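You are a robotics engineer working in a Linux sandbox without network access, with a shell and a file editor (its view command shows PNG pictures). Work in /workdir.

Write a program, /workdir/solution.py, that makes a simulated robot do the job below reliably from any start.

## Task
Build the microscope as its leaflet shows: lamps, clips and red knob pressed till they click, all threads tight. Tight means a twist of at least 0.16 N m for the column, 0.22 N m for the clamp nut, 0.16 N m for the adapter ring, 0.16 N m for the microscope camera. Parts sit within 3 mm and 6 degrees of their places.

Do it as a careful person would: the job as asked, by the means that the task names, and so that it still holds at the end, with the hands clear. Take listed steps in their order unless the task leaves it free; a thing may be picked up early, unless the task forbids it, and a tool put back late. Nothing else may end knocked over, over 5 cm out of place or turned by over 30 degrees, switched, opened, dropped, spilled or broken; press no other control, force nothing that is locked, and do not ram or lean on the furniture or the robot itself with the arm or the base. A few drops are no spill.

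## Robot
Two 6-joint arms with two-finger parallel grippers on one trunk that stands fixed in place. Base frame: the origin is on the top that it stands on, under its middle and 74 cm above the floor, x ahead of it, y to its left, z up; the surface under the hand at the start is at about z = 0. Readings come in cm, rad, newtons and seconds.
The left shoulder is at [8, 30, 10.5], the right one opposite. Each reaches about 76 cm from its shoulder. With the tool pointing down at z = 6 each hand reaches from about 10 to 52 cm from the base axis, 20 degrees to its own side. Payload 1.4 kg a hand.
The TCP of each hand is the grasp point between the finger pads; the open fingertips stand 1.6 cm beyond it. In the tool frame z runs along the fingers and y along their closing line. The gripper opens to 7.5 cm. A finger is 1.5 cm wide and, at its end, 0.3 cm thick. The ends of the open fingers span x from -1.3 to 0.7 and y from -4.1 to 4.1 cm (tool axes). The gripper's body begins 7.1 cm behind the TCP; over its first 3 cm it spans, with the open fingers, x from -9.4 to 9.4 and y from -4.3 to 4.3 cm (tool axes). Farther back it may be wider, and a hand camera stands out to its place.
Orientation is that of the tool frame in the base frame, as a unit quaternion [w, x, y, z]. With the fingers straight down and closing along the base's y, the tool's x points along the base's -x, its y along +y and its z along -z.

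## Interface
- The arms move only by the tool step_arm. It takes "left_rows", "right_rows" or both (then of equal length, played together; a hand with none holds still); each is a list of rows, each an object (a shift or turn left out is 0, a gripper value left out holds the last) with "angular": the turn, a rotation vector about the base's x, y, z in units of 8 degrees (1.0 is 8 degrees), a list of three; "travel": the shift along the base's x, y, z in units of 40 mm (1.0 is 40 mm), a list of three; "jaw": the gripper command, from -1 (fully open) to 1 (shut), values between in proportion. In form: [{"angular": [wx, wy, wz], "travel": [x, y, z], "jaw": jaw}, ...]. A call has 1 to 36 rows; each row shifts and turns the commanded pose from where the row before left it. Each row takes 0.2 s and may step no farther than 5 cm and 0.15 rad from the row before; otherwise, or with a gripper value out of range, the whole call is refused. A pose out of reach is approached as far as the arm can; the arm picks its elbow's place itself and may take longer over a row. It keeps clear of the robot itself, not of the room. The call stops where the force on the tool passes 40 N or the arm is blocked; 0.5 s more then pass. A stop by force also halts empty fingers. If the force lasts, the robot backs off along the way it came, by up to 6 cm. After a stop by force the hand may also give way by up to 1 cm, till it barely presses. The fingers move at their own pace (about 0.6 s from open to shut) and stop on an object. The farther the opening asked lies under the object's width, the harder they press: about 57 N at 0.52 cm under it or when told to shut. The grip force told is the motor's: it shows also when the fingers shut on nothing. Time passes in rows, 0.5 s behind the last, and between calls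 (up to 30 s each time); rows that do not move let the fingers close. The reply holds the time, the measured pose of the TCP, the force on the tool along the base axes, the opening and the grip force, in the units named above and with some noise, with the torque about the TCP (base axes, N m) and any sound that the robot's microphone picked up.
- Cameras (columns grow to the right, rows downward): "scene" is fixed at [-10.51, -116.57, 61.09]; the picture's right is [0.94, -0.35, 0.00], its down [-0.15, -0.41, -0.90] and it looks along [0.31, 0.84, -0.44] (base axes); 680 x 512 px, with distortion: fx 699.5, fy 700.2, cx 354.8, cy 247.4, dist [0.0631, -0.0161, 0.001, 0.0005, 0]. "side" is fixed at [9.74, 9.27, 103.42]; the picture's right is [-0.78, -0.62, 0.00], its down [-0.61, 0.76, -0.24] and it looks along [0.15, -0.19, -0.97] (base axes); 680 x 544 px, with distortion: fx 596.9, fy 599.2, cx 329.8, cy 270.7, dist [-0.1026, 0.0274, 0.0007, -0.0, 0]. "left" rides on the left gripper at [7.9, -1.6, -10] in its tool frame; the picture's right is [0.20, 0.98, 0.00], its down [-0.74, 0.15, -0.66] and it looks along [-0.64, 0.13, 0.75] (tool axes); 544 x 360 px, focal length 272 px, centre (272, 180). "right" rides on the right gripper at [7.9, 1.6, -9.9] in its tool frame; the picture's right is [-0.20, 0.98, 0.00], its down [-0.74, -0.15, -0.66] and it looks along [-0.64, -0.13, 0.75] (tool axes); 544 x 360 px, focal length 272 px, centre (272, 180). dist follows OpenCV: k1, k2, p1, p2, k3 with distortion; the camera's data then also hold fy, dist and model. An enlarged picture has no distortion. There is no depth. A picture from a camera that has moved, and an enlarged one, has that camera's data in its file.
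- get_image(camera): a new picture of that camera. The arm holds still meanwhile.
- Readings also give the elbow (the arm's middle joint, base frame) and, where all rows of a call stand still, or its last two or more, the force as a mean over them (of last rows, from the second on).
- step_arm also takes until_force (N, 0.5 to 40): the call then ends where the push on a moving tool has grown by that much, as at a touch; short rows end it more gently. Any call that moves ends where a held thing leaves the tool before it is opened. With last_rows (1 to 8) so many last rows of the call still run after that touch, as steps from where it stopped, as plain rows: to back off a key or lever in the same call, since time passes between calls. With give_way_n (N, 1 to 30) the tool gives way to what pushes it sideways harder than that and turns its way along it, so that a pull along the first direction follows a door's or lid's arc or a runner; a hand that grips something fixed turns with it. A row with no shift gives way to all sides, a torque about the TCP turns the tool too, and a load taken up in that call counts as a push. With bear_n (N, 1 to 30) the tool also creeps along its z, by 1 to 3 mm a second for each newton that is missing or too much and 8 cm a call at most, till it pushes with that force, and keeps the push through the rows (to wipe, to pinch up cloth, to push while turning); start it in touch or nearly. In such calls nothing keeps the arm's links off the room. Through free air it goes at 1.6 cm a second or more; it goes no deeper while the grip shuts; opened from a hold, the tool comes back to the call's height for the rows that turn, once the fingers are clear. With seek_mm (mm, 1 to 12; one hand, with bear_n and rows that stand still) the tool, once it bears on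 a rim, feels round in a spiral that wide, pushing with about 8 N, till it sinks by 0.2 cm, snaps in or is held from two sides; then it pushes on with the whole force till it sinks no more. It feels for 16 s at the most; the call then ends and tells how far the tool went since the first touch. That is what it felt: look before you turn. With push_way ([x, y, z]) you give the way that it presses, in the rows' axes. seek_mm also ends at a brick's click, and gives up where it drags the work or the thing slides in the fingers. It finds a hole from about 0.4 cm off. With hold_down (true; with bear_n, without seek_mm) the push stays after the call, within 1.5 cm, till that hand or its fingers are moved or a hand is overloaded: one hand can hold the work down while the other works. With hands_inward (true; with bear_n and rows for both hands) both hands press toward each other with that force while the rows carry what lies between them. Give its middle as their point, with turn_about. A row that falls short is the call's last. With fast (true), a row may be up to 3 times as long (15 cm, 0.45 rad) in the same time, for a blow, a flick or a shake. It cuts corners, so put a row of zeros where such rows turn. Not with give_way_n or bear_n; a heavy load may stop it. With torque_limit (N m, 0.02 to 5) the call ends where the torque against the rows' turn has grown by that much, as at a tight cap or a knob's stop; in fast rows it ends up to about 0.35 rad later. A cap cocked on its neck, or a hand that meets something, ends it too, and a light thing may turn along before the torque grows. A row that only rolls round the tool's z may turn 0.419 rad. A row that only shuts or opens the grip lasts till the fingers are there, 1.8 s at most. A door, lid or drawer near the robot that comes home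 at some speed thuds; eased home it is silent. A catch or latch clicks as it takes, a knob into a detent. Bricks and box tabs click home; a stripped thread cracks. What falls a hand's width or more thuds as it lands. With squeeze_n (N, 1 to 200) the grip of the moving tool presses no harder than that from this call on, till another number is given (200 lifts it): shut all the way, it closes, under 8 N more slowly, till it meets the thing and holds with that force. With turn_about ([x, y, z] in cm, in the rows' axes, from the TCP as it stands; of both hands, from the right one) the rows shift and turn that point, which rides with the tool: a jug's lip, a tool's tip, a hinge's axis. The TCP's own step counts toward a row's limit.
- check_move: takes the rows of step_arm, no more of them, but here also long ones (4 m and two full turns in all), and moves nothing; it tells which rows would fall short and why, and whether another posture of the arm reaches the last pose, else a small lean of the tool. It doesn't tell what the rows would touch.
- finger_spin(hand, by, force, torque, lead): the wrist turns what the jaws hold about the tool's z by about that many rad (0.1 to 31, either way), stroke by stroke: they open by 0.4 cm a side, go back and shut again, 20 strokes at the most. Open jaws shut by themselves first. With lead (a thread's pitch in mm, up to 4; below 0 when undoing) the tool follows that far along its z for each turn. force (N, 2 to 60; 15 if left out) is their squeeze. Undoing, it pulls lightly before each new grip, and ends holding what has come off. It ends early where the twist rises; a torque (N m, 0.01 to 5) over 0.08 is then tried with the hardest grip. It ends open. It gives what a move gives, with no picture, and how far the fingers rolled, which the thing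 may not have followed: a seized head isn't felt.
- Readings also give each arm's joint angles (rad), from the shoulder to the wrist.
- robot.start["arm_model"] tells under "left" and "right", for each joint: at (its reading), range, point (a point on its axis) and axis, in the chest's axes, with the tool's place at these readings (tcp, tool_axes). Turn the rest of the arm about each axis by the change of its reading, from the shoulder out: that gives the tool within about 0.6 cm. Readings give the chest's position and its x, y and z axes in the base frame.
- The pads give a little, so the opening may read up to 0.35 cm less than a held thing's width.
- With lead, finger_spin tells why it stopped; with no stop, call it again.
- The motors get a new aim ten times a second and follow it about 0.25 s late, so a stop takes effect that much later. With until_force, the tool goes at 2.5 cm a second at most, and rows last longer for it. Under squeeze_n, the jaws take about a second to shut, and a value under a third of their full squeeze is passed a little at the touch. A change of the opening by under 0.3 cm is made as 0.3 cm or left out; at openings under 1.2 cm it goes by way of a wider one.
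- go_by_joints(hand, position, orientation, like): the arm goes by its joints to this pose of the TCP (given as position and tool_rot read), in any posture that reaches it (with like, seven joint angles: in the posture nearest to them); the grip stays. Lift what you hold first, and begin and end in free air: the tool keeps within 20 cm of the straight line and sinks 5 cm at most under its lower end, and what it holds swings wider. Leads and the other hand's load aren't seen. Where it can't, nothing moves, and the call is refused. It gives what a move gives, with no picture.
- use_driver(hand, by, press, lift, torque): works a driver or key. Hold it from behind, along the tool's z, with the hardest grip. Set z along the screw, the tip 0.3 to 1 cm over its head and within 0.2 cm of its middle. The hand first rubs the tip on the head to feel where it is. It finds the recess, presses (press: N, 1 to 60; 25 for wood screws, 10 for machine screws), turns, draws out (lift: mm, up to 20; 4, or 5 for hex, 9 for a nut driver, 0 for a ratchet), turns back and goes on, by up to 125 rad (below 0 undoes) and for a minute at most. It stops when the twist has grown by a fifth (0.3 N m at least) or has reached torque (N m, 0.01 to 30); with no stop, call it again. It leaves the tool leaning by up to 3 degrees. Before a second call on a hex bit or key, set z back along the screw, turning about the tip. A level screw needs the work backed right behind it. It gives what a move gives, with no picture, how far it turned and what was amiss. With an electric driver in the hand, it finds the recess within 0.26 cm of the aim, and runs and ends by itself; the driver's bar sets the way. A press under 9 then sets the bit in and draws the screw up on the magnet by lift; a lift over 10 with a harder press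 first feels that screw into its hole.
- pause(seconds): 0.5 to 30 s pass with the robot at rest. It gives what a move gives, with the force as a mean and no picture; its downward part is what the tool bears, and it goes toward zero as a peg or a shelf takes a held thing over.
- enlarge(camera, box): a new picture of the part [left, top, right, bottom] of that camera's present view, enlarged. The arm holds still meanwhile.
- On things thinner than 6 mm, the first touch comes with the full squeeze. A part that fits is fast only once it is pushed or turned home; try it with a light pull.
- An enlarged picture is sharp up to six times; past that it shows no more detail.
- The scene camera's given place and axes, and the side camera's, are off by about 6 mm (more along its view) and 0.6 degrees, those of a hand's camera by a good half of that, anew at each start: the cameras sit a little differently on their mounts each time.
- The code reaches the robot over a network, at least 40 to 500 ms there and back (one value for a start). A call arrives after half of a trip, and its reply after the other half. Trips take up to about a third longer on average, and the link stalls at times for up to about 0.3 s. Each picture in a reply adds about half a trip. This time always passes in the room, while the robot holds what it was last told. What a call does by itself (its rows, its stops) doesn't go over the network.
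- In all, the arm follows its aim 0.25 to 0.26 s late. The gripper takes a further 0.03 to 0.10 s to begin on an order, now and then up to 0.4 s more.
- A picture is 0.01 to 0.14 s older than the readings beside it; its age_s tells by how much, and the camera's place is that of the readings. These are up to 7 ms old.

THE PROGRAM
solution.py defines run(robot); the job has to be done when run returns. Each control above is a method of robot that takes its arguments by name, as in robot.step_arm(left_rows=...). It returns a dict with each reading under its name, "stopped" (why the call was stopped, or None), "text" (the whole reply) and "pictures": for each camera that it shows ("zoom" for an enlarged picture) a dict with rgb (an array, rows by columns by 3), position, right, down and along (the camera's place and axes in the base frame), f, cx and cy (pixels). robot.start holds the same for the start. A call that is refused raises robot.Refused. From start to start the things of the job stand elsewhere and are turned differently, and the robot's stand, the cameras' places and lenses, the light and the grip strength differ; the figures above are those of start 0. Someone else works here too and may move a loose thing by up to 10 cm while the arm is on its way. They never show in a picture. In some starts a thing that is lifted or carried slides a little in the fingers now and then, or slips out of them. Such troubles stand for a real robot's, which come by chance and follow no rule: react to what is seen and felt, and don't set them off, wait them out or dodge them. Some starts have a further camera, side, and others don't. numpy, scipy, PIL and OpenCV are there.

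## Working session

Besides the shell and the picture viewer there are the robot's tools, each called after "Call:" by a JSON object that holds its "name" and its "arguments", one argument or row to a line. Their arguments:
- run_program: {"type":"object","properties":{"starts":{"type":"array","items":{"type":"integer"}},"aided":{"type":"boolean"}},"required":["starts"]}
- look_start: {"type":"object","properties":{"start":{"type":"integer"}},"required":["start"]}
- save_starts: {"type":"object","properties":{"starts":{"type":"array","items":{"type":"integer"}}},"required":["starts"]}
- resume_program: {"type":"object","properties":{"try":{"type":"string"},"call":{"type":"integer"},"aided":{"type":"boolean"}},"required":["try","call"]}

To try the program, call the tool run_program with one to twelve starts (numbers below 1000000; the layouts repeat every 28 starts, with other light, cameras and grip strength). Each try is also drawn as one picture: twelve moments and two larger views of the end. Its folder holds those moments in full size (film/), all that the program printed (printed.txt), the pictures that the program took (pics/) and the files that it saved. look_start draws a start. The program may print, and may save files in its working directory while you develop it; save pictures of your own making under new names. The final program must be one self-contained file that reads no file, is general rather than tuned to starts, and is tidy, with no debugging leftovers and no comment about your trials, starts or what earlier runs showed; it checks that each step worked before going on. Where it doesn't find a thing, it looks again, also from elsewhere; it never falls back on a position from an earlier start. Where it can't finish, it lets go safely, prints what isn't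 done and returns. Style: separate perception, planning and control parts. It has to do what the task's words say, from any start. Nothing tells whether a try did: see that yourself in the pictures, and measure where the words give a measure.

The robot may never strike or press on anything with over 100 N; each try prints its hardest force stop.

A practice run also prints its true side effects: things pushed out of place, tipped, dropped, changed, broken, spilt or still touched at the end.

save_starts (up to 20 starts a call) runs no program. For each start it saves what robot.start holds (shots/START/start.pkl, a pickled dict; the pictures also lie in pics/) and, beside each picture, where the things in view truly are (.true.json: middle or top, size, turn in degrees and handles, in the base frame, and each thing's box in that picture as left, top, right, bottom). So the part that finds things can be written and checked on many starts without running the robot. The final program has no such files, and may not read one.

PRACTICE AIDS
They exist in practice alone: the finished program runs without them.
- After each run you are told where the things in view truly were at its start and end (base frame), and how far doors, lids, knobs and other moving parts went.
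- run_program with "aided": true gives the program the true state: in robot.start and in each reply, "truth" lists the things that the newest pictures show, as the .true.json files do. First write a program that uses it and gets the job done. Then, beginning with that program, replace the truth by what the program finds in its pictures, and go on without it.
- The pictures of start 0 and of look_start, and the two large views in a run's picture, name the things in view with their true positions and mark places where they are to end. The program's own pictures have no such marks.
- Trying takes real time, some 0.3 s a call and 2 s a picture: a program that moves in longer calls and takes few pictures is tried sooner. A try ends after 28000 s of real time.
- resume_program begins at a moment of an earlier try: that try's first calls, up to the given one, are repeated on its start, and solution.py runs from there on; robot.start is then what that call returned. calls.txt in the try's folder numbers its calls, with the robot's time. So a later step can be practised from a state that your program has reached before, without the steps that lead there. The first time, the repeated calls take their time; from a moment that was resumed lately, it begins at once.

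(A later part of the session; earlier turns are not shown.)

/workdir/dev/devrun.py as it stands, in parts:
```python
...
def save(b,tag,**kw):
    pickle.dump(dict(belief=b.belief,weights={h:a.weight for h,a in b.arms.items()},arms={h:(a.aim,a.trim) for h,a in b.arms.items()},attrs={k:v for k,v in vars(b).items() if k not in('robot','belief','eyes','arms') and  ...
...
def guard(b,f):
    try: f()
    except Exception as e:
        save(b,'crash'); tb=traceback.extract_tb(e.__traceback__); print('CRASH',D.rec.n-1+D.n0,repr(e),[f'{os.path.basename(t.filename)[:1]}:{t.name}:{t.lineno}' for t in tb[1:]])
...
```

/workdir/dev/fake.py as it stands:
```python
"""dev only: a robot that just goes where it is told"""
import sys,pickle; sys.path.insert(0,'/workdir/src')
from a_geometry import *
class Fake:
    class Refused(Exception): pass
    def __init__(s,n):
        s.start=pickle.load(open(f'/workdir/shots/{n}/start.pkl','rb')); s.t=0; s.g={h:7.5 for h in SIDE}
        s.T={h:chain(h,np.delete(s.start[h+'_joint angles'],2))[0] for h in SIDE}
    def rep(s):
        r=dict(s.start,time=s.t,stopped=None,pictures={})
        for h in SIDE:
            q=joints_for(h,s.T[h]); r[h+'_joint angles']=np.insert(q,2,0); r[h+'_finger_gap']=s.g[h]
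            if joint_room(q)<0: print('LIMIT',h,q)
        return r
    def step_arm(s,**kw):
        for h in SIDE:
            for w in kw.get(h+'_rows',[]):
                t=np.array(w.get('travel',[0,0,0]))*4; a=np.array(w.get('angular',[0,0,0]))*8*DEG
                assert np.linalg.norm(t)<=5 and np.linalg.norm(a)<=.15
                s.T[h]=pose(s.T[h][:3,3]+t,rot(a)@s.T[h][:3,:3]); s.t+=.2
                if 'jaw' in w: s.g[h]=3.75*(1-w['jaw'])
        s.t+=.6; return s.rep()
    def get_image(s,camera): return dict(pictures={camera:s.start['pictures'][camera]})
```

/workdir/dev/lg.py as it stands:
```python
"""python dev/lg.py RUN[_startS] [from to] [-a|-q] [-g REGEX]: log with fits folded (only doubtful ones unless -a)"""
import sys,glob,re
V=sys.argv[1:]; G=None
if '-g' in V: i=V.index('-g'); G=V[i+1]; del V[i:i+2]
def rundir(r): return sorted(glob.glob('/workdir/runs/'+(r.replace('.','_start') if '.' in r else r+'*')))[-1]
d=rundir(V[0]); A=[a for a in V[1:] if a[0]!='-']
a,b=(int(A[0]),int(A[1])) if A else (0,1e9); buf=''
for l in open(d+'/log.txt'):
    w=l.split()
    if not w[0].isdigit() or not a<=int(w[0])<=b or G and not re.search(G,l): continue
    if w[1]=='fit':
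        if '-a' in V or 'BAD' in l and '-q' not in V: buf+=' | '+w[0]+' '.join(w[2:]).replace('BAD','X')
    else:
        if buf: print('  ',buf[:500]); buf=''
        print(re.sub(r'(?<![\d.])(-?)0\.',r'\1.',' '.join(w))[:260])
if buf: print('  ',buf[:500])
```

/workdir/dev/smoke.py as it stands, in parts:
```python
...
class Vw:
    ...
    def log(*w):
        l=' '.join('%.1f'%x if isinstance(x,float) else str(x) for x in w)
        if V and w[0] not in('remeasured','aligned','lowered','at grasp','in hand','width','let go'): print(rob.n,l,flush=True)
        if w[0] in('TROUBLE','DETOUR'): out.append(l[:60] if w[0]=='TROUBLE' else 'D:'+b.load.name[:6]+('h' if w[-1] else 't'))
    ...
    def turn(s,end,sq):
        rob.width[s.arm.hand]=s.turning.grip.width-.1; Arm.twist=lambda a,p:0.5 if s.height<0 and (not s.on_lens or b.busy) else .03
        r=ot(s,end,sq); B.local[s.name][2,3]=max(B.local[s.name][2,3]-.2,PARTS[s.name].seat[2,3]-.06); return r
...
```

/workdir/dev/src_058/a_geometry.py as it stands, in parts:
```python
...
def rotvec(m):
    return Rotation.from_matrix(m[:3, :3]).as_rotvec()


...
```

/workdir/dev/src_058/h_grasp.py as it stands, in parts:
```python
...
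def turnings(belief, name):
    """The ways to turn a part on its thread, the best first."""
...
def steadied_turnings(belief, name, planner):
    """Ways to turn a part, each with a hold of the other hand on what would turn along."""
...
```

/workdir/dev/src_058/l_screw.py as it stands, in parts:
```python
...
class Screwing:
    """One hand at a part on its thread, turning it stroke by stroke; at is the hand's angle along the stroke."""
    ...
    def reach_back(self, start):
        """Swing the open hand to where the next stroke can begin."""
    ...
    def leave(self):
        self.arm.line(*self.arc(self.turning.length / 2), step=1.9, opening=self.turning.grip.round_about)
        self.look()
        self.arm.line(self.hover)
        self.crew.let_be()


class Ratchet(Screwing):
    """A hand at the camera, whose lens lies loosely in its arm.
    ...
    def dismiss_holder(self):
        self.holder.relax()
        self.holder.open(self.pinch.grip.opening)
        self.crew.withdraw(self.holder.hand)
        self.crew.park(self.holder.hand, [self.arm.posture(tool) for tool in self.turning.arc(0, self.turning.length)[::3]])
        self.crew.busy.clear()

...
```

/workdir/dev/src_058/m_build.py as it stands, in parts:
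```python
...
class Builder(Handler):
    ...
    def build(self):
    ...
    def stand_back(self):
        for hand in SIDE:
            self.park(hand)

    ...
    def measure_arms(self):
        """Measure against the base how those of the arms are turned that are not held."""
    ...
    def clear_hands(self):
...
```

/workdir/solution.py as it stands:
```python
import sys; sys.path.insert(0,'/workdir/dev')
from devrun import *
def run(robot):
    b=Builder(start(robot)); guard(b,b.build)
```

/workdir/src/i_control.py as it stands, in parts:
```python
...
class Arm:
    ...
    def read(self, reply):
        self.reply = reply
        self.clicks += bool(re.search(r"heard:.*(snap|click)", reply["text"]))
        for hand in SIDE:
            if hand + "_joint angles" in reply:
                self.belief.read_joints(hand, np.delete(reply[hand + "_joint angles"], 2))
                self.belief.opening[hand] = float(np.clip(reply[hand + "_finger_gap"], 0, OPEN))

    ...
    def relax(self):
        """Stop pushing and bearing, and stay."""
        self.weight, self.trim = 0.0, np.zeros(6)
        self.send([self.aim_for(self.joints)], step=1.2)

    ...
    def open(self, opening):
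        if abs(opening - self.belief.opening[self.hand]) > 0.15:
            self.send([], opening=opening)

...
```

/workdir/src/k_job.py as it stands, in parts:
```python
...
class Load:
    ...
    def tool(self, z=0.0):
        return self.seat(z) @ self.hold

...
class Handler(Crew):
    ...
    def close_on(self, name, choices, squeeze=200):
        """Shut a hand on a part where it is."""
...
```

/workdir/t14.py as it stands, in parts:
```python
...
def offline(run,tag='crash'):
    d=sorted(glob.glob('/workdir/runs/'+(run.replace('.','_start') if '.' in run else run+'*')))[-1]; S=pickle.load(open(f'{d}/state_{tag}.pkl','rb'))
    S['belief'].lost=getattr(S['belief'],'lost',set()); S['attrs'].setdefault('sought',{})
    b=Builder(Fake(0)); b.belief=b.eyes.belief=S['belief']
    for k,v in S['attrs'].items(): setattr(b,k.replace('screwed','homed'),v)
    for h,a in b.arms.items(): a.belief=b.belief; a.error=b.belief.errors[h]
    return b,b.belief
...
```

```bash
cd /workdir && sed -n 215,455p src/h_grasp.py; cat dev/drops.py; cat t70.py
```

```text
    def __init__(self, room, name, grip, hold, yaw):
        part, self.yaw, self.cost = PARTS[name], yaw, np.inf
        self.tool = seat_of(room.belief, name, 0, yaw) @ hold
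        shut, ajar = (hand_body(room.hand, round(min(grip.width + more, OPEN), 1)) for more in (0, 0.9))
        clear = least_clearance(room, [shifted(self.tool, EZ * (part.depth + 1.0))], shut)
        heights = np.linspace(part.depth, 0, 2 + int(part.depth / 0.8)) if part.slide > 1 else (part.depth, part.slide)
        self.slide = np.inf
        for height in heights if clear > 0.15 else ():
            here = least_clearance(room, [shifted(self.tool, EZ * height)], ajar)
            if here < (0.5 if height > part.slide > 1 or self.slide <= part.slide else 0.03):
                break
            self.slide, clear = height, min(clear, here)
        if self.slide <= part.slide:
            room_left = min(joint_room(room.reach(shifted(self.tool, EZ * z))) for z in (self.slide, part.depth + 1.0))
            self.cost = (tight_cost(clear) + 0.15 * self.slide + 4 * max(0, 0.2 - room_left)
                         + (abs(yaw) * shows_yaw(name) if is_makeshift(part, grip) else press_cost(room, part, self.tool)))


def tight_cost(clearance):
    return 0.25 / (clearance + 0.1)


def press_cost(room, part, tool):
    """A press is firmest where it leaves the soft wrist unloaded."""
    q = room.reach(tool) if part.joint == "click" else None
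    return 0.0 if q is None else 8 * np.linalg.norm(weight_torques(room.hand, q)[3:])


def puttings(room, name, grip, hold):
    """The ways to put a part home that is held so (the tool's pose in its frame), the best first."""
    part = PARTS[name]
    yaws = [] if grip.spare else range(0, 360, 12) if part.any_yaw else range(-96, 97, 16) if is_makeshift(part, grip) else [0]
    return sorted([p for p in (Putting(room, name, grip, hold, yaw * DEG) for yaw in yaws) if p.cost < np.inf],
                  key=lambda p: p.cost)


def is_makeshift(part, grip):
    """Whether a grip only gets a part into its socket, to be taken again for turning it true and pressing it."""
    return part.joint == "click" and isinstance(grip, Sidelong)


class Taking:
    """One way for a hand to hold a part."""

    def __init__(self, hand, grip, heading, lean):
        self.hand, self.grip, self.heading, self.lean = hand, grip, heading, lean
        self.hold, self.body = grip.tool(heading, lean), hand_body(hand, round(grip.opening, 1))

    def is_above_table(self, place):
        return apply(place @ self.hold, self.body.points)[:, 2].min() > 0.13

    def cost_at(self, room, place, lift):
        """The cost of taking the part at a place and lifting it; infinite where that can't be done."""
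        tool = place @ self.hold
        low, high = room.reach(tool), room.reach(shifted(tool, EZ * lift))
        clear = -1 if low is None or high is None else room.clearance(low, self.body, 0.6)
        if clear < 0.1:
            return np.inf
        return (tight_cost(clear) + self.grip.cost + 0.5 * abs(self.lean - 20 * DEG) + 4 * max(0, 0.2 - joint_room(high))
                + 0.1 * np.abs(low[4:] - (np.pi / 2, 0)).sum() + 0.07 * max(0, -SIDE[self.hand] * tool[1, 3] - 12)
                + 0.8 * max(0, 2 - own_room(room.error, low)))


@lru_cache(4)
def all_takings(name, attempt, is_lying):
    """The holds in which the open hand is clear of the part itself."""
    grips = PARTS[name].grips + TOPPLED.get(kind(name), []) * is_lying
    takings = [Taking(hand, grip, *attitude) for hand in SIDE for grip in grips for attitude in grip.attitudes(attempt)]
    return [t for t in takings
            if shape_of(name).distance(inv(t.hold), t.body.points, 0.5) > min(0.3, 0.3 * (t.grip.opening - t.grip.width))]


def ranked(pairs):
    """The (cost, choice) pairs that are possible, the cheapest first."""
    return sorted([pair for pair in pairs if pair[0] < np.inf], key=lambda pair: pair[0])


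class Planner:
    """Chooses how to get one part from where it is to its seat; shunned are (hand, tool pose) pairs that have failed."""

    def __init__(self, belief, name, shunned=(), attempt=0, leave_out=()):
        self.belief, self.name, self.part, self.onward, self.shunned = belief, name, PARTS[name], {}, shunned
        self.is_stuck, self.is_lying = attempt >= 2, bool(tilt_of(belief.place(name)) > 0.7)
        self.takings = all_takings(name, attempt, self.is_lying)
        self.rooms = {hand: Room(belief, hand, leave_out, other_arm=False, daring=True) for hand in SIDE}
        self.without = {hand: Room(belief, hand, [name, *belief.riders(name)], other_arm=False) for hand in SIDE}

    def onward_cost(self, taking):
        key = taking.hand, taking.grip, taking.lean, self.part.any_yaw or taking.heading
        if key not in self.onward:
            ways = puttings(self.without[taking.hand], self.name, taking.grip, taking.hold)
            self.onward[key] = ways[0].cost if ways else np.inf
        return self.onward[key]

    def pickings(self, lift=None):
        place, lift = self.belief.place(self.name), self.part.lift + 1.5 if lift is None else lift
        found = ranked((t.cost_at(self.rooms[t.hand], place, lift), t) for t in self.takings)
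        return ranked((cost + self.drawback(t, place @ t.hold), t) for cost, t in found)

    def drawback(self, taking, tool):
        """The cost of taking a part unseen, or much as in an attempt that did not come off."""
        eye = apply(tool, CAMERA_MOUNT[taking.hand][:3, 3] - 2 * EZ)
        repeats = [max(0.4 * self.is_stuck, 1 - gap(tool, old)[1] / 0.8) for hand, old in self.shunned if hand == taking.hand]
        return 2.0 * self.without[taking.hand].hides(eye, tool[:3, 3]) + 2.5 * sum(repeats)

    def direct(self):
        """Holds that serve from where the part lies all the way to its seat, and keep well off the robot's body."""
        return ranked((cost + self.onward_cost(t), t) for cost, t in self.pickings()
                      if self.rooms[t.hand].reach(self.belief.place(self.name) @ t.hold, spare=1.4) is not None)

    def first_holds(self, spots):
        """The holds to start with; those that need no change of hold come first, until several attempts have failed."""
        direct = self.direct()[:25]
        if not self.is_stuck:
            yield from direct
        detours = self.detours(self.pickings(), spots)[:25]
        yield from ranked([(cost, way.first) for cost, way in detours] + direct * self.is_stuck)

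    def in_place(self):
        """Holds for setting right a part that is on its host already."""
        seat = seat_of(self.belief, self.name, 0, self.part.any_yaw * yaw_of(self.belief.local[self.name]))
        return ranked((cost + t.cost_at(self.without[t.hand], seat, 0) - 0.12 * np.hypot(*t.grip.at)
                       + press_cost(self.without[t.hand], self.part, seat @ t.hold), t) for cost, t in self.pickings(0))

    def finals(self, most, rest=None):
        """Some good holds for putting the part home, in which it can be taken from a pose of rest."""
        return some_of(ranked((self.onward_cost(t), t) for t in self.takings if rest is None or t.is_above_table(rest)), most)

    def best_at(self, choices, place, lift):
        return ranked((cost + t.cost_at(self.without[t.hand], place, lift), t) for cost, t in choices)

    def partners(self, first, finals):
        return [(cost, t) for cost, t in finals if t.hand != first.hand and hands_apart(first, t) > 2.4]

    def rests(self):
        """The ways to set the part aside: upright if it can stand; a toppled one also on its side, and on the base,
        beside which the hand can go lower."""
        rests, up = [poses[0] for poses in any_way(self.name)], self.belief.place(self.name)[2, :3]
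        standing = [rest for rest in rests if is_standing(rest)]
        lying = sorted([rest for rest in rests if 0.7 < tilt_of(rest) < 1.9], key=lambda rest: -rest[2, :3] @ up)
        raised = [shifted(rest, EZ * FLOORS["base"][2]) for rest in standing + lying[:1] * shows_yaw(self.name)]
        return standing + (lying[:1] + raised + lying[1:] * (self.name in ("monitor", "camera"))) * self.is_lying

    def free_places(self, rest, spots):
        """For spot after spot on the table, or on the base if a pose of rest is that high, the turns that have room there."""
        skin, points, base = shape_of(self.name).skin(0.6), self.without["left"].trees[0][0].data, self.belief.place("base")
        level = apply(rest, skin)[:, 2].min()
        is_raised, tree = level > 1, cKDTree(points[points[:, 2] > level + 0.1], balanced_tree=False)
        feet = skin[apply(rest, skin)[:, 2] < level + 0.2]
        for spot in RANDOM.permutation(apply(base, np.mgrid[-6:7:2, -9:10:2, 0:1].reshape(3, -1).T))[:, :2] if is_raised else spots:
            places = [upright(*spot, 0, yaw) @ rest for yaw in np.arange(0, 360, 30) * DEG]
            yield [place for place in places
                   if tree.query(apply(place, skin), distance_upper_bound=4)[0].min() > (1.2 if is_raised or self.is_stuck else 3.0)
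                   and (not is_raised or (np.abs(apply(inv(base) @ place, feet)[:, :2]) + 1 < FLOORS["base"][:2]).all())]

    def by_table(self, firsts, seconds, spots):
        """Ways to set the part aside with one of the first holds, so that it can be taken with one of the second.

        seconds gives those for a pose of rest."""
        found = []
        for rest in self.rests():
            downs = some_of([(cost, t) for cost, t in firsts if t.is_above_table(rest)], 40)
            ups = seconds(rest) if downs and not found else []
            for places in self.free_places(rest, spots) if ups else ():
                for place in places:
                    down = self.best_at(downs, place, 3)
                    up = self.best_at(ups, place, 3) if down else []
                    found += [(down[0][0] + up[0][0] + 2 / len(up), Detour(down[0][1], place))] if up else []
                if len(found) > 25:
                    break
        return found

    def resting_places(self, holds, spots):
        """Ways to set the part aside with one of some holds, so that it can be taken again."""
        return ranked(self.by_table(holds, lambda rest: some_of(holds, 40), spots))

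    def by_hand(self, firsts):
        """Ways to pass the part from one of the first holds to the other hand."""
        finals, found = self.finals(12), []
        partners = {first: self.partners(first, finals) for _, first in firsts}
        firsts = [(cost, first) for cost, first in firsts if partners[first]]
        for _ in range(2000 if firsts else 0):
            place = upright(*RANDOM.uniform((16, -32, 6, 0), (42, 26, 18, 2 * np.pi)))
            place = place @ pose(turn=rot(EY * RANDOM.uniform(-0.6, 0.6)))
            for cost, first in self.best_at([firsts[i] for i in RANDOM.permutation(len(firsts))[:6]], place, 1)[:1]:
                for more, final in self.best_at(partners[first], place, 1)[:1]:
                    postures = {t.hand: joints_for(t.hand, place @ t.hold) for t in (first, final)}
                    bodies = {t.hand: t.body.holding(shape_of(self.name), inv(t.hold)) for t in (first, final)}
                    if min(arms_apart(self.belief, postures),
                           *[self.without[hand].clearance(postures[hand], bodies[hand]) for hand in SIDE]) > 2.0:
                        found.append((cost + more + 0.3 * tilt_of(place), Detour(first, place, final)))
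            if len(found) > 25:
                break
        return found

    def detours(self, firsts, spots):
        """Ways to get from one of the first holds to a final one, if need be by table and then from hand to hand."""
        found = self.by_table(firsts, lambda rest: self.finals(90, rest), spots) + self.by_hand(firsts)
        if not found:
            finals = self.finals(6)
            givers = [(0.0, t) for t in self.takings if abs(t.lean - 0.2) < 0.5 and self.partners(t, finals)]
            found = self.by_table(firsts, lambda rest: [givers[i] for i in thinned(len(givers), 90)], spots)
        return ranked(found)


class Detour:
    """A change of hold: the first hold brings the part to a place, on the table or within the taker's reach."""

    def __init__(self, first, place, taker=None):
        self.first, self.place, self.taker = first, place, taker


def obstacle(belief, name, attempt):
    """Of the parts that stand about, the one that is most in the way of taking some part."""
    def farness(other):
        return shape_of(other).distance(belief.place(other), belief.place(name)[None, :3, 3], 50) - 0.6 * height_of(other)

    standing = [other for other in PARTS if other != name and belief.parent[other] in (None, "tray")
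                and any(is_standing(poses[0]) for poses in any_way(other)) and farness(other) < 9]
    return max(sorted(standing, key=farness)[:4], default=None,
               key=lambda other: len(Planner(belief, name, (), attempt, [other]).pickings()))


def some_of(choices, most):
    """A sample of the better choices."""
    return [choices[i] for i in thinned(min(len(choices), 5 * most), most)]


def hands_apart(first, second):
    points = apply(inv(first.hold) @ second.hold, second.body.points)
    opening = round(first.grip.opening, 1)
    return min(shape.distance(np.eye(4), points, 5.0)
               for shape in (fingers_shape(opening), palm_shape(opening), camera_shape(first.hand)))


def arms_apart(belief, postures, openings=None):
    left, right = (belief.arm_things(hand, postures[hand], openings and openings[hand]) for hand in SIDE)
    points = np.vstack([apply(place, shape.skin(1.3)) for shape, place in left])
    return min(shape.distance(place, points, 5.0) for shape, place in right)


"""dev only: fresh start in which some parts are let fall on purpose, to practise finding and taking them again"""
import sys; sys.path.insert(0,'/workdir/dev')
from devrun import *
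PLAN={60:{'lamp 1':7,'lens':0},67:{'spacer':7,'monitor':0},80:{'column':0,'camera':7},81:{'clip 2':8,'nut':7},
      111:{'lamp 2':0,'lens':6},62:{'knob':7,'monitor':6},56:{'collar':7,'washer':7},57:{'clip 1':0,'spacer':0},
      58:{'column':6,'adapter':7},70:{'plate':7,'screen bracket':6}}
def run(robot):
    plan=dict(PLAN.get(int(os.getcwd().split('start')[-1]),{})); dropped=set()
    b=Builder(start(robot)); D.limit=8400
    send,pick,persist=Arm.send,b.pick_up,b.persist
    def let_fall(arm,name):
        send(arm,[],opening=min(b.load.grip.width+1.2,OPEN),rest=3); dropped.add(name); del plan[name]
        log('DROPPED',name,b.belief.place(name)[:3,3]); raise Trouble('practice drop')
    def pick_up(name,choices):
        pick(name,choices)
        if plan.get(name)==0: let_fall(b.arms[b.load.hand],name)
    def sending(arm,aims,*a,**k):
        l=b.load
        if l and l.hand==arm.hand and plan.get(l.name) and len(aims)>plan[l.name]+2 and not a and not k:
            send(arm,aims[:plan[l.name]]); let_fall(arm,l.name)
        return send(arm,aims,*a,**k)
    def persisting(step,*a):
        try: return persist(step,*a)
        except (Trouble,RuntimeError) as e:
            if not a or a[0] not in dropped or kind(a[0]) not in('clip','lamp','knob','plate','monitor','washer') or time.time()-D.t0>D.limit: raise
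            log('SKIPPED',a[0],e); print('SKIPPED',a[0]); D.bad=0; b.sought.clear(); b.unproven.clear()
            b.attempt=3; b.lay_down(); b.clear_hands(); b.look_over=lambda:None
    Arm.send,b.pick_up,b.persist=sending,pick_up,persisting
    def keep6(b_,tag):
        if tag=='trouble' and getattr(D,'bad',0)>=3 and b_.attempt<5: D.bad=2
        keep(b_,tag)
    import m_build; m_build.checkpoint=keep6
    guard(b,b.build)
"""offline: can a fallen part be taken and got home?  python t70.py PART [N] [sides]"""
from t14 import *
import sys
name=sys.argv[1]; N=int(sys.argv[2]) if len(sys.argv)>2 else 3; sides=[int(a) for a in sys.argv[3:]]
order=list(PARTS); prev=order[order.index(name)-1] if name!='knob' else 'knob'
rng=np.random.default_rng(1)
for k,rests in enumerate(any_way(name)):
    if sides and k not in sides or is_standing(rests[0]): continue
    print(name,k,(-rests[0][2,:3]).round(2),flush=True)
    for i in range(N):
        b,B=offline('054.%d'%(31,33,36,37,38)[i%5],prev); b.unproven={}
        if name=='knob': B.put('knob',upright(33,15),spread(.05,.5))
        src=B.place(name)[:2,3]; dst=B.place('base')[:2,3]
        for _ in range(200):
            xy=src+rng.uniform(0,.4)*(dst-src)+rng.normal(0,3,2); B.forget(name)
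            p=upright(*xy,0,rng.uniform(0,6.28))@rests[0]; p=b.eyes.landed(p,shape_of(name).middle,np.r_[xy,100])
            sk=apply(p,shape_of(name).skin(0.5))
            if all(s.distance(pl,sk,1)>-0.05 for s,pl in B.things()) and 14<xy[0]<46: break
        B.put(name,p,spread(.05,.5)); t=time.time(); res=[]
        for att in range(6):
            if att>=2:
                o=obstacle(B,name,att)
                if o:
                    b.attempt=att; pl=b.planner(o); pk=pl.pickings(); w=pl.resting_places(pk,b.free_spots(o,name))
                    res.append('move %s%s'%(o,'' if w else ' FAILS(%d)'%len(pk)))
                    if w: B.put(o,w[0][1].place,spread(.05,.5))
            b.attempt=att; pl=b.planner(name)
            def ok(tk): return way_out(b.room(tk.hand,other_arm=False),p@tk.hold,tk.body) is not None
            pk=pl.pickings(); d=[x for x in pl.direct()[:8] if ok(x[1])]
            if d: res.append('D%d(%.1f)w%.1f'%(len(d),d[0][0],d[0][1].grip.width)); break
            elif not pk: res.append('NOPICK')
            else:
                w=[x for x in pl.detours(pk,b.free_spots(name))[:8] if ok(x[1].first)]
                res.append(('hand' if w[0][1].taker else 'table%d,z%.0f'%(tilt_of(w[0][1].place)/DEG,w[0][1].place[2,3]))+'(%.1f)w%.1f'%(w[0][0],w[0][1].first.grip.width) if w else 'NOWAY%d'%len(pk))
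                if w: break
        print('   ',' '.join(res),'%ds'%(time.time()-t),flush=True)
```

```bash
cd /workdir; grep -h "SWING\|ARMS" runs/058_start11[2-5]/log.txt | cut -c1-80 | head -50
```

```text
1001 ARMS [-2.38 -2.36 -3.09] [0.23 0.2  0.63]
1005 ARMS [-2.49 -2.33 -2.14] [0.16 0.14 0.39]
1005 SWING focus arm -0.02
1038 ARMS [-0.35  0.21  0.12] [0.19 0.18 0.45]
1042 ARMS [-0.38  0.17  0.66] [0.15 0.13 0.25]
1089 ARMS [-0.74 -0.13  0.71] [0.2  0.18 0.26]
1091 ARMS [-0.74 -0.16  0.79] [0.21 0.17 0.27]
1022 ARMS [-3.47 -1.99  1.92] [0.24 0.19 0.65]
1026 ARMS [-3.6  -2.11  1.65] [0.16 0.14 0.26]
1049 ARMS [-4.37 -3.13] [0.22 0.21]
1049 SWING focus arm 0.00
1081 ARMS [-1.42 -0.07] [0.22 0.2 ]
1081 SWING lamp bracket 0.00
1120 ARMS [-0.26 -0.27 -0.88] [0.22 0.2  0.37]
1124 ARMS [-0.16 -0.17 -0.79] [0.15 0.13 0.3 ]
1193 ARMS [-0.34 -0.49 -0.53] [0.23 0.24 0.32]
1195 ARMS [-0.22 -0.43 -0.64] [0.25 0.22 0.35]
1199 ARMS [-0.22 -0.32 -0.41] [0.17 0.15 0.26]
1086 ARMS [-0.16 -1.34 -0.87] [0.24 0.22 0.41]
1090 ARMS [-0.27 -1.47 -0.61] [0.18 0.16 0.36]
1090 SWING focus arm -0.60
1120 ARMS [ 0.6  -0.26  0.15] [0.2  0.2  0.41]
1124 ARMS [ 0.51 -0.37  0.56] [0.15 0.14 0.35]
1176 ARMS [ 0.59 -0.41  1.09] [0.23 0.22 0.36]
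1180 ARMS [ 0.51 -0.5   1.19] [0.16 0.15 0.28]
1184 ARMS [ 0.74 -0.51  1.54] [0.22 0.21 0.28]
1007 ARMS [-2.38 -3.4  -1.37] [0.23 0.21 0.54]
1011 ARMS [-2.47 -3.37 -0.94] [0.16 0.15 0.37]
1039 ARMS [-1.24 -2.12] [0.23 0.22]
1039 SWING focus arm 0.00
1073 ARMS [ 0.17 -0.05] [0.24 0.22]
1080 ARMS [0.33 0.05 0.47] [0.18 0.16 0.36]
1084 ARMS [0.4  0.12 0.51] [0.14 0.12 0.22]
1142 ARMS [0.18 0.31 0.34] [0.22 0.23 0.26]
1144 ARMS [0.05 0.14 0.4 ] [0.23 0.22 0.26]
```

```bash
cd /workdir; ls dev; for r in 039 040 041 042 043 044 045 047 048 049 050 051 052; do for d in runs/${r}_*; do echo "== $d: $(sed -n '3,9p' $d/solution.py | tr '\n' ';' | cut -c1-330)"; done; done
```

```text
D.pkl
Z.pkl
__pycache__
build.py
devrun.py
drift.py
drops.py
ends.py
fake.py
fitdev.py
lg.py
meas.py
off.py
old_j_job.txt
ov.py
pm.py
probe.py
rec.py
replay.py
shapefit.py
show.py
simple.py
smoke.py
solution_057.py
src_045
src_046
src_053
src_054
src_054b
src_056
src_058
st.py
stops.py
sub.py
txt.py
yaws.py
yaws2.py
== runs/039_start1: def run(robot):;    robot,b,B,S=resume(robot,'038','adapter');    def on(k):;        p=b.fetch(k); b.deliver(b.load,p);    def main():;        b.settle_down('adapter');        b.persist(on,'camera'); save(b,'camera on');
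== runs/040_start1: def run(robot):;    robot,b,B,S=resume(robot,'038','adapter');    def on(k):;        p=b.fetch(k); b.deliver(b.load,p);    def main():;        b.settle_down('adapter');        b.persist(on,'camera'); save(b,'camera on');
== runs/041_start1: def run(robot):;    robot,b,B,S=resume(robot,'038','adapter');    def on(k):;        p=b.fetch(k); b.deliver(b.load,p);    def main():;        b.settle_down('adapter');        b.persist(on,'camera'); save(b,'camera on');
== runs/042_start1: def run(robot):;    robot,b,B,S=resume(robot,'041','camera down');    def main():;        r=Ratchet(b,'camera'); r.run_down(-0.05,0.7); r.tighten(); r.face_front(); r.leave(); b.examine('camera'); log('yaw',b.yaw_on_base('camera')/DEG); save(b,'camera');        b.arms_askew();    guard(b,main);
== runs/043_start1: def run(robot):;    robot,b,B,S=resume(robot,'042','camera');    def main():;        for k in ('lens','adapter','camera'): b.settle_down(k);        for h in SIDE: B.cov[B.slots[h],B.slots[h]]+=np.diag((0.1*ArmError.DOUBT)**2);        b.true_arms(); save(b,'true');        b.screw('nut'); b.true_arms(); save(b,'nut again');
== runs/044_start1: def run(robot):;    robot,b,B,S=resume(robot,'043','true');    def main():;        s=Screwing(b,'nut');        for k in range(3):;            s.reach_back(0);            for a in np.arange(3,s.turning.length/DEG,3):;
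== runs/045_start10: def run(robot):;    b=Builder(start(robot)); guard(b,b.build);
== runs/045_start11: def run(robot):;    b=Builder(start(robot)); guard(b,b.build);
== runs/045_start5: def run(robot):;    b=Builder(start(robot)); guard(b,b.build);
== runs/045_start7: def run(robot):;    b=Builder(start(robot)); guard(b,b.build);
== runs/045_start8: def run(robot):;    b=Builder(start(robot)); guard(b,b.build);
== runs/045_start9: def run(robot):;    b=Builder(start(robot)); guard(b,b.build);
== runs/047_start15: def run(robot):;    h='right'; s=robot.start; q0=np.delete(s[h+'_joint angles'],2); T0=chain(h,q0)[0];    for q in ([-0.69,-0.68,2.7,0.64,0.95,-0.83],[-0.99,-0.6,2.81,0.73,0.96,1.91],[-0.2,-0.49,2.48,0.78,1.36,-0.43],[0,-0.6,2.9,0.9,1.57,0]):;        q=np.array(q); Ts=[chain(h,q0+t*(q-q0))[0] for t in np.linspace(0,1,30)];      
== runs/048_start15: def run(robot):;    s=robot.start; R=np.random.default_rng(1); out=[]; t0=time.time();    while len(out)<2400 and time.time()-t0<500:;        h=('right','left')[len(out)%2]; q0=np.delete(s[h+'_joint angles'],2);        q=R.uniform((-1.2,-1.3,2.2,-0.9,0.15,-2),(1.3,0.2,3.04,1.5,2.95,2));        if q[2]+0.3*q[3]<2.75 and R.uniform
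== runs/049_start14: def run(robot):;    robot,b,B,S=resume(robot,'046.14','plate',145);    arm=b.arms['right']; arm.read(robot.start); arm.trim=np.zeros(6); arm.aim=arm.aim_for(arm.joints); q=arm.joints; T=arm.tool; last=0; base=B.place('base');    for push in (10,15,20):;        arm.bear(q,last,push); last=push; print('push',push,arm.force,(arm.to
== runs/050_start14: def run(robot):;    robot,b,B,S=resume(robot,'046.14','plate',145);    arm=b.arms['right']; arm.read(robot.start); arm.trim=np.zeros(6); arm.aim=arm.aim_for(arm.joints); q=arm.joints; T=arm.tool; last=0; base=B.place('base');    P=apply(seat_of(B,'clip 1'),[(0,0,-0.6),(0,0,1.2),(0,-1.5,0)]);    for push in (0,12,24):;        arm
== runs/051_start14: def run(robot):;    robot,b,B,S=resume(robot,'046.14','plate',145);    arm=b.arms['right']; arm.read(robot.start); arm.trim=np.zeros(6); arm.aim=arm.aim_for(arm.joints); q=arm.joints; T=arm.tool; last=0; base=B.place('base'); R=base[:3,:3];    seat=seat_of(B,'clip 1')[:3,3]; P=apply(seat_of(B,'clip 1'),[(0,0,-0.6),(0,0,1.2),(0,-
== runs/052_start14: def run(robot):;    robot,b,B,S=resume(robot,'046.14','trouble206');    def main():;        b.recover(Missing('clip 1'));        for n in ('clip 1','clip 2','lamp 1'): b.persist(b.install,n); b.done.append(n);    guard(b,main);
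```

```bash
cd /workdir && cat runs/044_start1/solution.py; cat runs/044_start1/printed.txt | head -20; python dev/lg.py 044.1 -q | cut -c1-110 | head -70; python dev/lg.py 043.1 -q | grep "ARMS\|SWING\|turn" | cut -c1-110 | head -40
```

```text
import sys; sys.path.insert(0,'/workdir/dev')
from devrun import *
def run(robot):
    robot,b,B,S=resume(robot,'043','true')
    def main():
        s=Screwing(b,'nut')
        for k in range(3):
            s.reach_back(0)
            for a in np.arange(3,s.turning.length/DEG,3):
                t=s.turn(a*DEG,200); log('   true angle',-rotvec(s.arm.tool@inv(s.turning.tool(0)))[2]/DEG)
                if t is None or t>0.62: break
            if k==1:
                s.reach_back(0)
                for _ in range(8): robot.pause(seconds=30)
        s.leave()
    guard(b,main)
1340 TAKE screen bracket right 7.00 180.00 -1.10 (13.5, .88)
1346 at grasp [ .01 -.07 .01 .28 -.25 .13]
1347 width 1.72 1.76
1349 remeasured right 1 [ .05 .1 .03 .63 .13 -.98]
1352 remeasured left 1 [-.03 -.03 -. .48 -.01 .16]
1355 squaring [-.02 -.02 -.01 .43 .01 .15]
1355 TURN nut left 77.00 42.00 .50
1363 turn 3.00 .13 [-1.2 .9 1.4] -.01 3.47
1363 true angle 2.01
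1364 turn 3.00 .40 [-2.8 .4 .6] -.01 3.47
1364 true angle 4.24
1365 turn 3.00 .39 [-1.9 -2.8 .6] -.01 3.43
1365 true angle 6.92
1366 turn 3.00 .55 [-1.8 -1.8 1.1] -.01 3.43
1366 true angle 9.63
1367 turn 3.00 1.00 [-3.9 -.3 .3] -.01 3.43
1367 true angle 12.11
1370 turn 3.00 .77 [-3.9 .4 1.7] -.01 3.47
1370 true angle 1.06
1383 turn 3.00 .67 [-3.3 -.1 .6] -.01 3.47
1383 true angle 1.10
1300 ARMS [ .02 -.1 -.15 -1.81] [-.01 .25 -.1 -2.98] [ .02 -.4 .62 -1.01] [.2 .18 .62]
1304 ARMS [ .01 -.04 -.14 -2.01] [-.01 .27 -.25 -3.26] [ .02 -.44 .58 -1.21] [.16 .14 .3 ]
1334 ARMS [-.03 -.24 -.05 .63] [ .01 .19 .28 -.09] [ .02 -.3 .07 .33] [.14 .14 .57]
1338 ARMS [-.03 -.25 -.04 .63] [ . .23 .17 -.11] [ .01 -.87 -.01 -.16] [.12 .12 .25]
1363 turn 21.00 .38 [-2.6 -2.6 -.5] -.01 3.43
1366 turn 25.00 .34 [-2.4 -.9 .2] -.01 3.47
1369 turn 21.00 .57 [-4. -.6 .8] -.00 3.43
1372 turn 25.00 .56 [ 1.2 -2.1 3.4] -.01 3.51
1382 ARMS [-.04 -.19 -.02 -.52] [ . .41 -.11 -.71] [-. -2.31 -.14 -.78] [.15 .15 .79]
1386 ARMS [-.04 -.2 -.11 -.52] [ . .38 -.14 -.73] [ . -2.33 -.29 -1.36] [.12 .13 .36]
1417 ARMS [-.04 -.35 .11 -.22] [-. .29 -.33 -.07] [-. -.62 -.07 .94] [.13 .14 .42]
1468 ARMS [-.03 .28 .1 .2 ] [ .01 .78 -. .46] [ .01 -.24 .27 1.32] [.17 .17 .36]
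1502 ARMS [-.03 .14 .27 -.28] [-.01 .59 .01 -.19] [.02 . .17 .52] [.16 .16 .5 ]
1506 ARMS [-.03 .09 .16 -.27] [-.01 .53 -.04 -.22] [.03 .01 .25 .68] [.13 .13 .22]
```

```bash
cd /workdir && python dev/lg.py 056.81 -q -g "DROPPED|sighting clip|looking|found clip|TROUBLE" | cut -c1-170 | head -40; cat t14.py | head -40
```

```text
32 looking for ring light [22 24 0]
38 looking for ring light [38 24 0]
40 looking for ring light [22 8 0]
44 looking for ring light [38 8 0]
47 looking for ring light [22 -8 0]
49 looking for ring light [38 -8 0]
52 looking for ring light [ 22 -24 0]
56 looking for adapter [22.27 13.04 1.18]
173 DROPPED clip 2 [ 40.04 -45.9 23.99]
173 TROUBLE practice drop
179 looking for clip 2 [ 38.52 -46.08 . ]
182 sighting clip 2 182 .52 .40 .53 [ 51.43 -37.9 ] .43 [ .12 .86 -.5 ]
182 looking for clip 2 [ 38.52 -46.08 . ]
185 sighting clip 2 185 .42 .32 .48 [ 2.23 -23.1 ] .52 [.06 .99 .11]
185 looking for clip 2 [ 38.52 -46.08 . ]
188 sighting clip 2 188 .41 .30 .50 [ 50.19 -19.6 ] .80 [.2 .96 .16]
188 looking for clip 2 [ 52.28 -37.9 1.89]
191 sighting clip 2 191 .56 .44 .55 [ 50.78 -37.08] .58 [ .05 -.14 -.99]
191 looking for clip 2 [ 50.93 -35.41 .37]
194 sighting clip 2 194 .48 .36 .59 [ 53.05 -19.59] .70 [-.04 .98 -.21]
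194 looking for clip 2 [ 50.93 -35.41 .37]
196 looking for clip 2 [ 50.93 -35.41 .37]
199 sighting clip 2 199 .31 .15 .31 [14.5 6.72] .95 [ .11 -.25 -.96]
199 looking for clip 2 [22 24 0]
202 sighting clip 2 202 .52 .50 .67 [34.25 26.45] .92 [ .03 -.26 -.97]
202 looking for clip 2 [38 24 0]
205 sighting clip 2 205 .45 .11 .17 [27.21 36.57] .91 [ .11 .99 -.09]
205 looking for clip 2 [22 8 0]
208 sighting clip 2 208 .50 .37 .59 [19.03 6.34] .05 [-.11 .91 -.4 ]
208 looking for clip 2 [38 8 0]
211 sighting clip 2 211 .69 .22 .33 [ 31.24 -20. ] 2.39 [ .05 1. -.08]
211 looking for clip 2 [22 -8 0]
215 sighting clip 2 215 .46 .22 .46 [10.73 7.83] .88 [ 1. -.01 -.04]
215 looking for clip 2 [38 -8 0]
218 sighting clip 2 218 .58 .28 .39 [29.75 31.57] .97 [ .29 -.17 .94]
218 looking for clip 2 [ 22 -24 0]
221 sighting clip 2 221 .58 .39 .57 [45.27 25.32] .49 [ .92 . -.4 ]
221 looking for clip 2 [ 38 -24 0]
224 sighting clip 2 224 .52 .25 .44 [ 54.37 -18.28] 1.08 [ .11 .68 -.73]
224 looking for clip 2 [ 22 -40 0]
import sys,glob; sys.path.insert(0,'dev')
from devrun import *
from fake import Fake
def offline(run,tag='crash'):
    d=sorted(glob.glob('/workdir/runs/'+(run.replace('.','_start') if '.' in run else run+'*')))[-1]; S=pickle.load(open(f'{d}/state_{tag}.pkl','rb'))
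    S['belief'].lost=getattr(S['belief'],'lost',set()); S['attrs'].setdefault('sought',{})
    b=Builder(Fake(0)); b.belief=b.eyes.belief=S['belief']
    for k,v in S['attrs'].items(): setattr(b,k.replace('screwed','homed'),v)
    for h,a in b.arms.items(): a.belief=b.belief; a.error=b.belief.errors[h]
    return b,b.belief
if __name__=='__main__':
    b,B=offline('026'); l=b.load; room=b.room('left'); body=room.body()
    place=upright(16,2,0,-60*DEG); q=joints_for('left',shifted(place@l.hold,3*EZ)); q0=b.arms['left'].joints
    print(q0,q,room.clearance(q0,body),room.clearance(q,body),b.room('left',other_arm=False).clearance(q,body), b.arms['right'].tool[:3,3],knuckle_out('left',q))
    for s in np.linspace(0,1,11): print('%.1f'%room.clearance(q0+s*(q-q0),body),end=' ')
    print([(n,B.place(n)[:3,3].round()) for n in B.names() if B.parent[n] is None])
    t=time.time()
    try: print(len(room.path(q0,q,body)))
    except NoWay: print('no')
    print(time.time()-t)
```

```bash
cd /workdir && python - <<'E'
s=open('dev/drops.py').read()
s=s.replace(s[s.index('PLAN={'):s.index('def run')],"""PLAN={124:{'knob':6},125:{'clip 1':6},126:{'monitor':6},127:{'washer':6},128:{'ring light':6},129:{'screen bracket':6},
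      130:{'nut':6},131:{'monitor':5},132:{'clip 2':5},133:{'camera':6},134:{'knob':5}}
def curve(b,s,tag,top=0.55,n=14):
    s.turn(s.at+0.01*DEG,200); t0=-rotvec(s.arm.tool@inv(s.turning.tool(0)))[2]/DEG; out=[(0,round(s.twists[-1],2))]; a0=s.at
    for k in range(1,n):
        t=s.turn(a0+k*1.3*DEG,200); out.append((round(-rotvec(s.arm.tool@inv(s.turning.tool(0)))[2]/DEG-t0,1),None if t is None else round(t,2)))
        if t is None or t>top: break
    log('AUDIT',tag,' '.join('%s:%s'%o for o in out)); s.arm.relax()
def audit(b):
    def nut():
        PARTS['nut'].thread.drags=None; y0=b.measure_arms()
        s=Screwing(b,'nut'); s.reach_back(0); curve(b,s,'nut'); s.reach_back(0); curve(b,s,'nut again',n=6); s.leave()
        y1=b.measure_arms(); log('AUDIT arms',np.array([y1[k]-y0[k] for k in y0])/DEG,'eased',b.eased/DEG)
    def camera():
        s=Ratchet(b,'camera'); s.reach_back(max(0,s.low-np.pi/2)); s.turn(s.low,22); b.busy.add(s.arm.hand)
        b.close_on('lens',[(0,s.pinch)],200); curve(b,s,'camera',0.45,10); s.dismiss_holder(); s.leave()
    for f in (nut,camera):
        try: f()
        except Trouble as e:
            log('AUDIT failed',f.__name__,e)
            with suppress(Trouble): b.clear_hands(); b.stand_back()
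""")
s=s.replace("'monitor','washer')","'monitor','washer','ring light')").replace("D.limit=8400","D.limit=6300")
s=s.replace("    guard(b,b.build)","    guard(b,lambda:(b.build(),save(b,'built'),audit(b)))")
open('dev/drops2.py','w').write(s)
E
cat > t92.py <<'E'
from t14 import *
for s in (112,113,117,120):
    b,B=offline('058.%d'%s,'monitor'); t=time.time()
    w=turnings(B,'nut'); print(s,[(x.hand,round(x.lean/DEG),round(x.length/DEG)) for x in w[:4]],len(steadied_turnings(B,'camera',b.planner)),time.time()-t)
E
python t92.py; timeout 500 python dev/smoke.py 13 | tail -1
```

```text
112 [('left', 70, 42), ('left', 63, 36), ('left', 77, 42), ('left', 84, 42)] 47 9.758164405822754
113 [('left', 77, 42), ('left', 70, 36), ('left', 84, 42), ('left', 63, 30)] 72 6.591139316558838
117 [('left', 70, 48), ('left', 63, 42), ('left', 77, 48), ('left', 56, 36)] 64 6.268284797668457
120 [('left', 77, 30), ('left', 84, 30)] 53 6.169461727142334
13 OK 19 calls 521 cpu 147 rss 126 ['D:monitot']
```

```bash
cd /workdir && cp dev/drops2.py solution.py && rm -rf dev/src_059 && cp -r src dev/src_059
```

```text
(no output)
```

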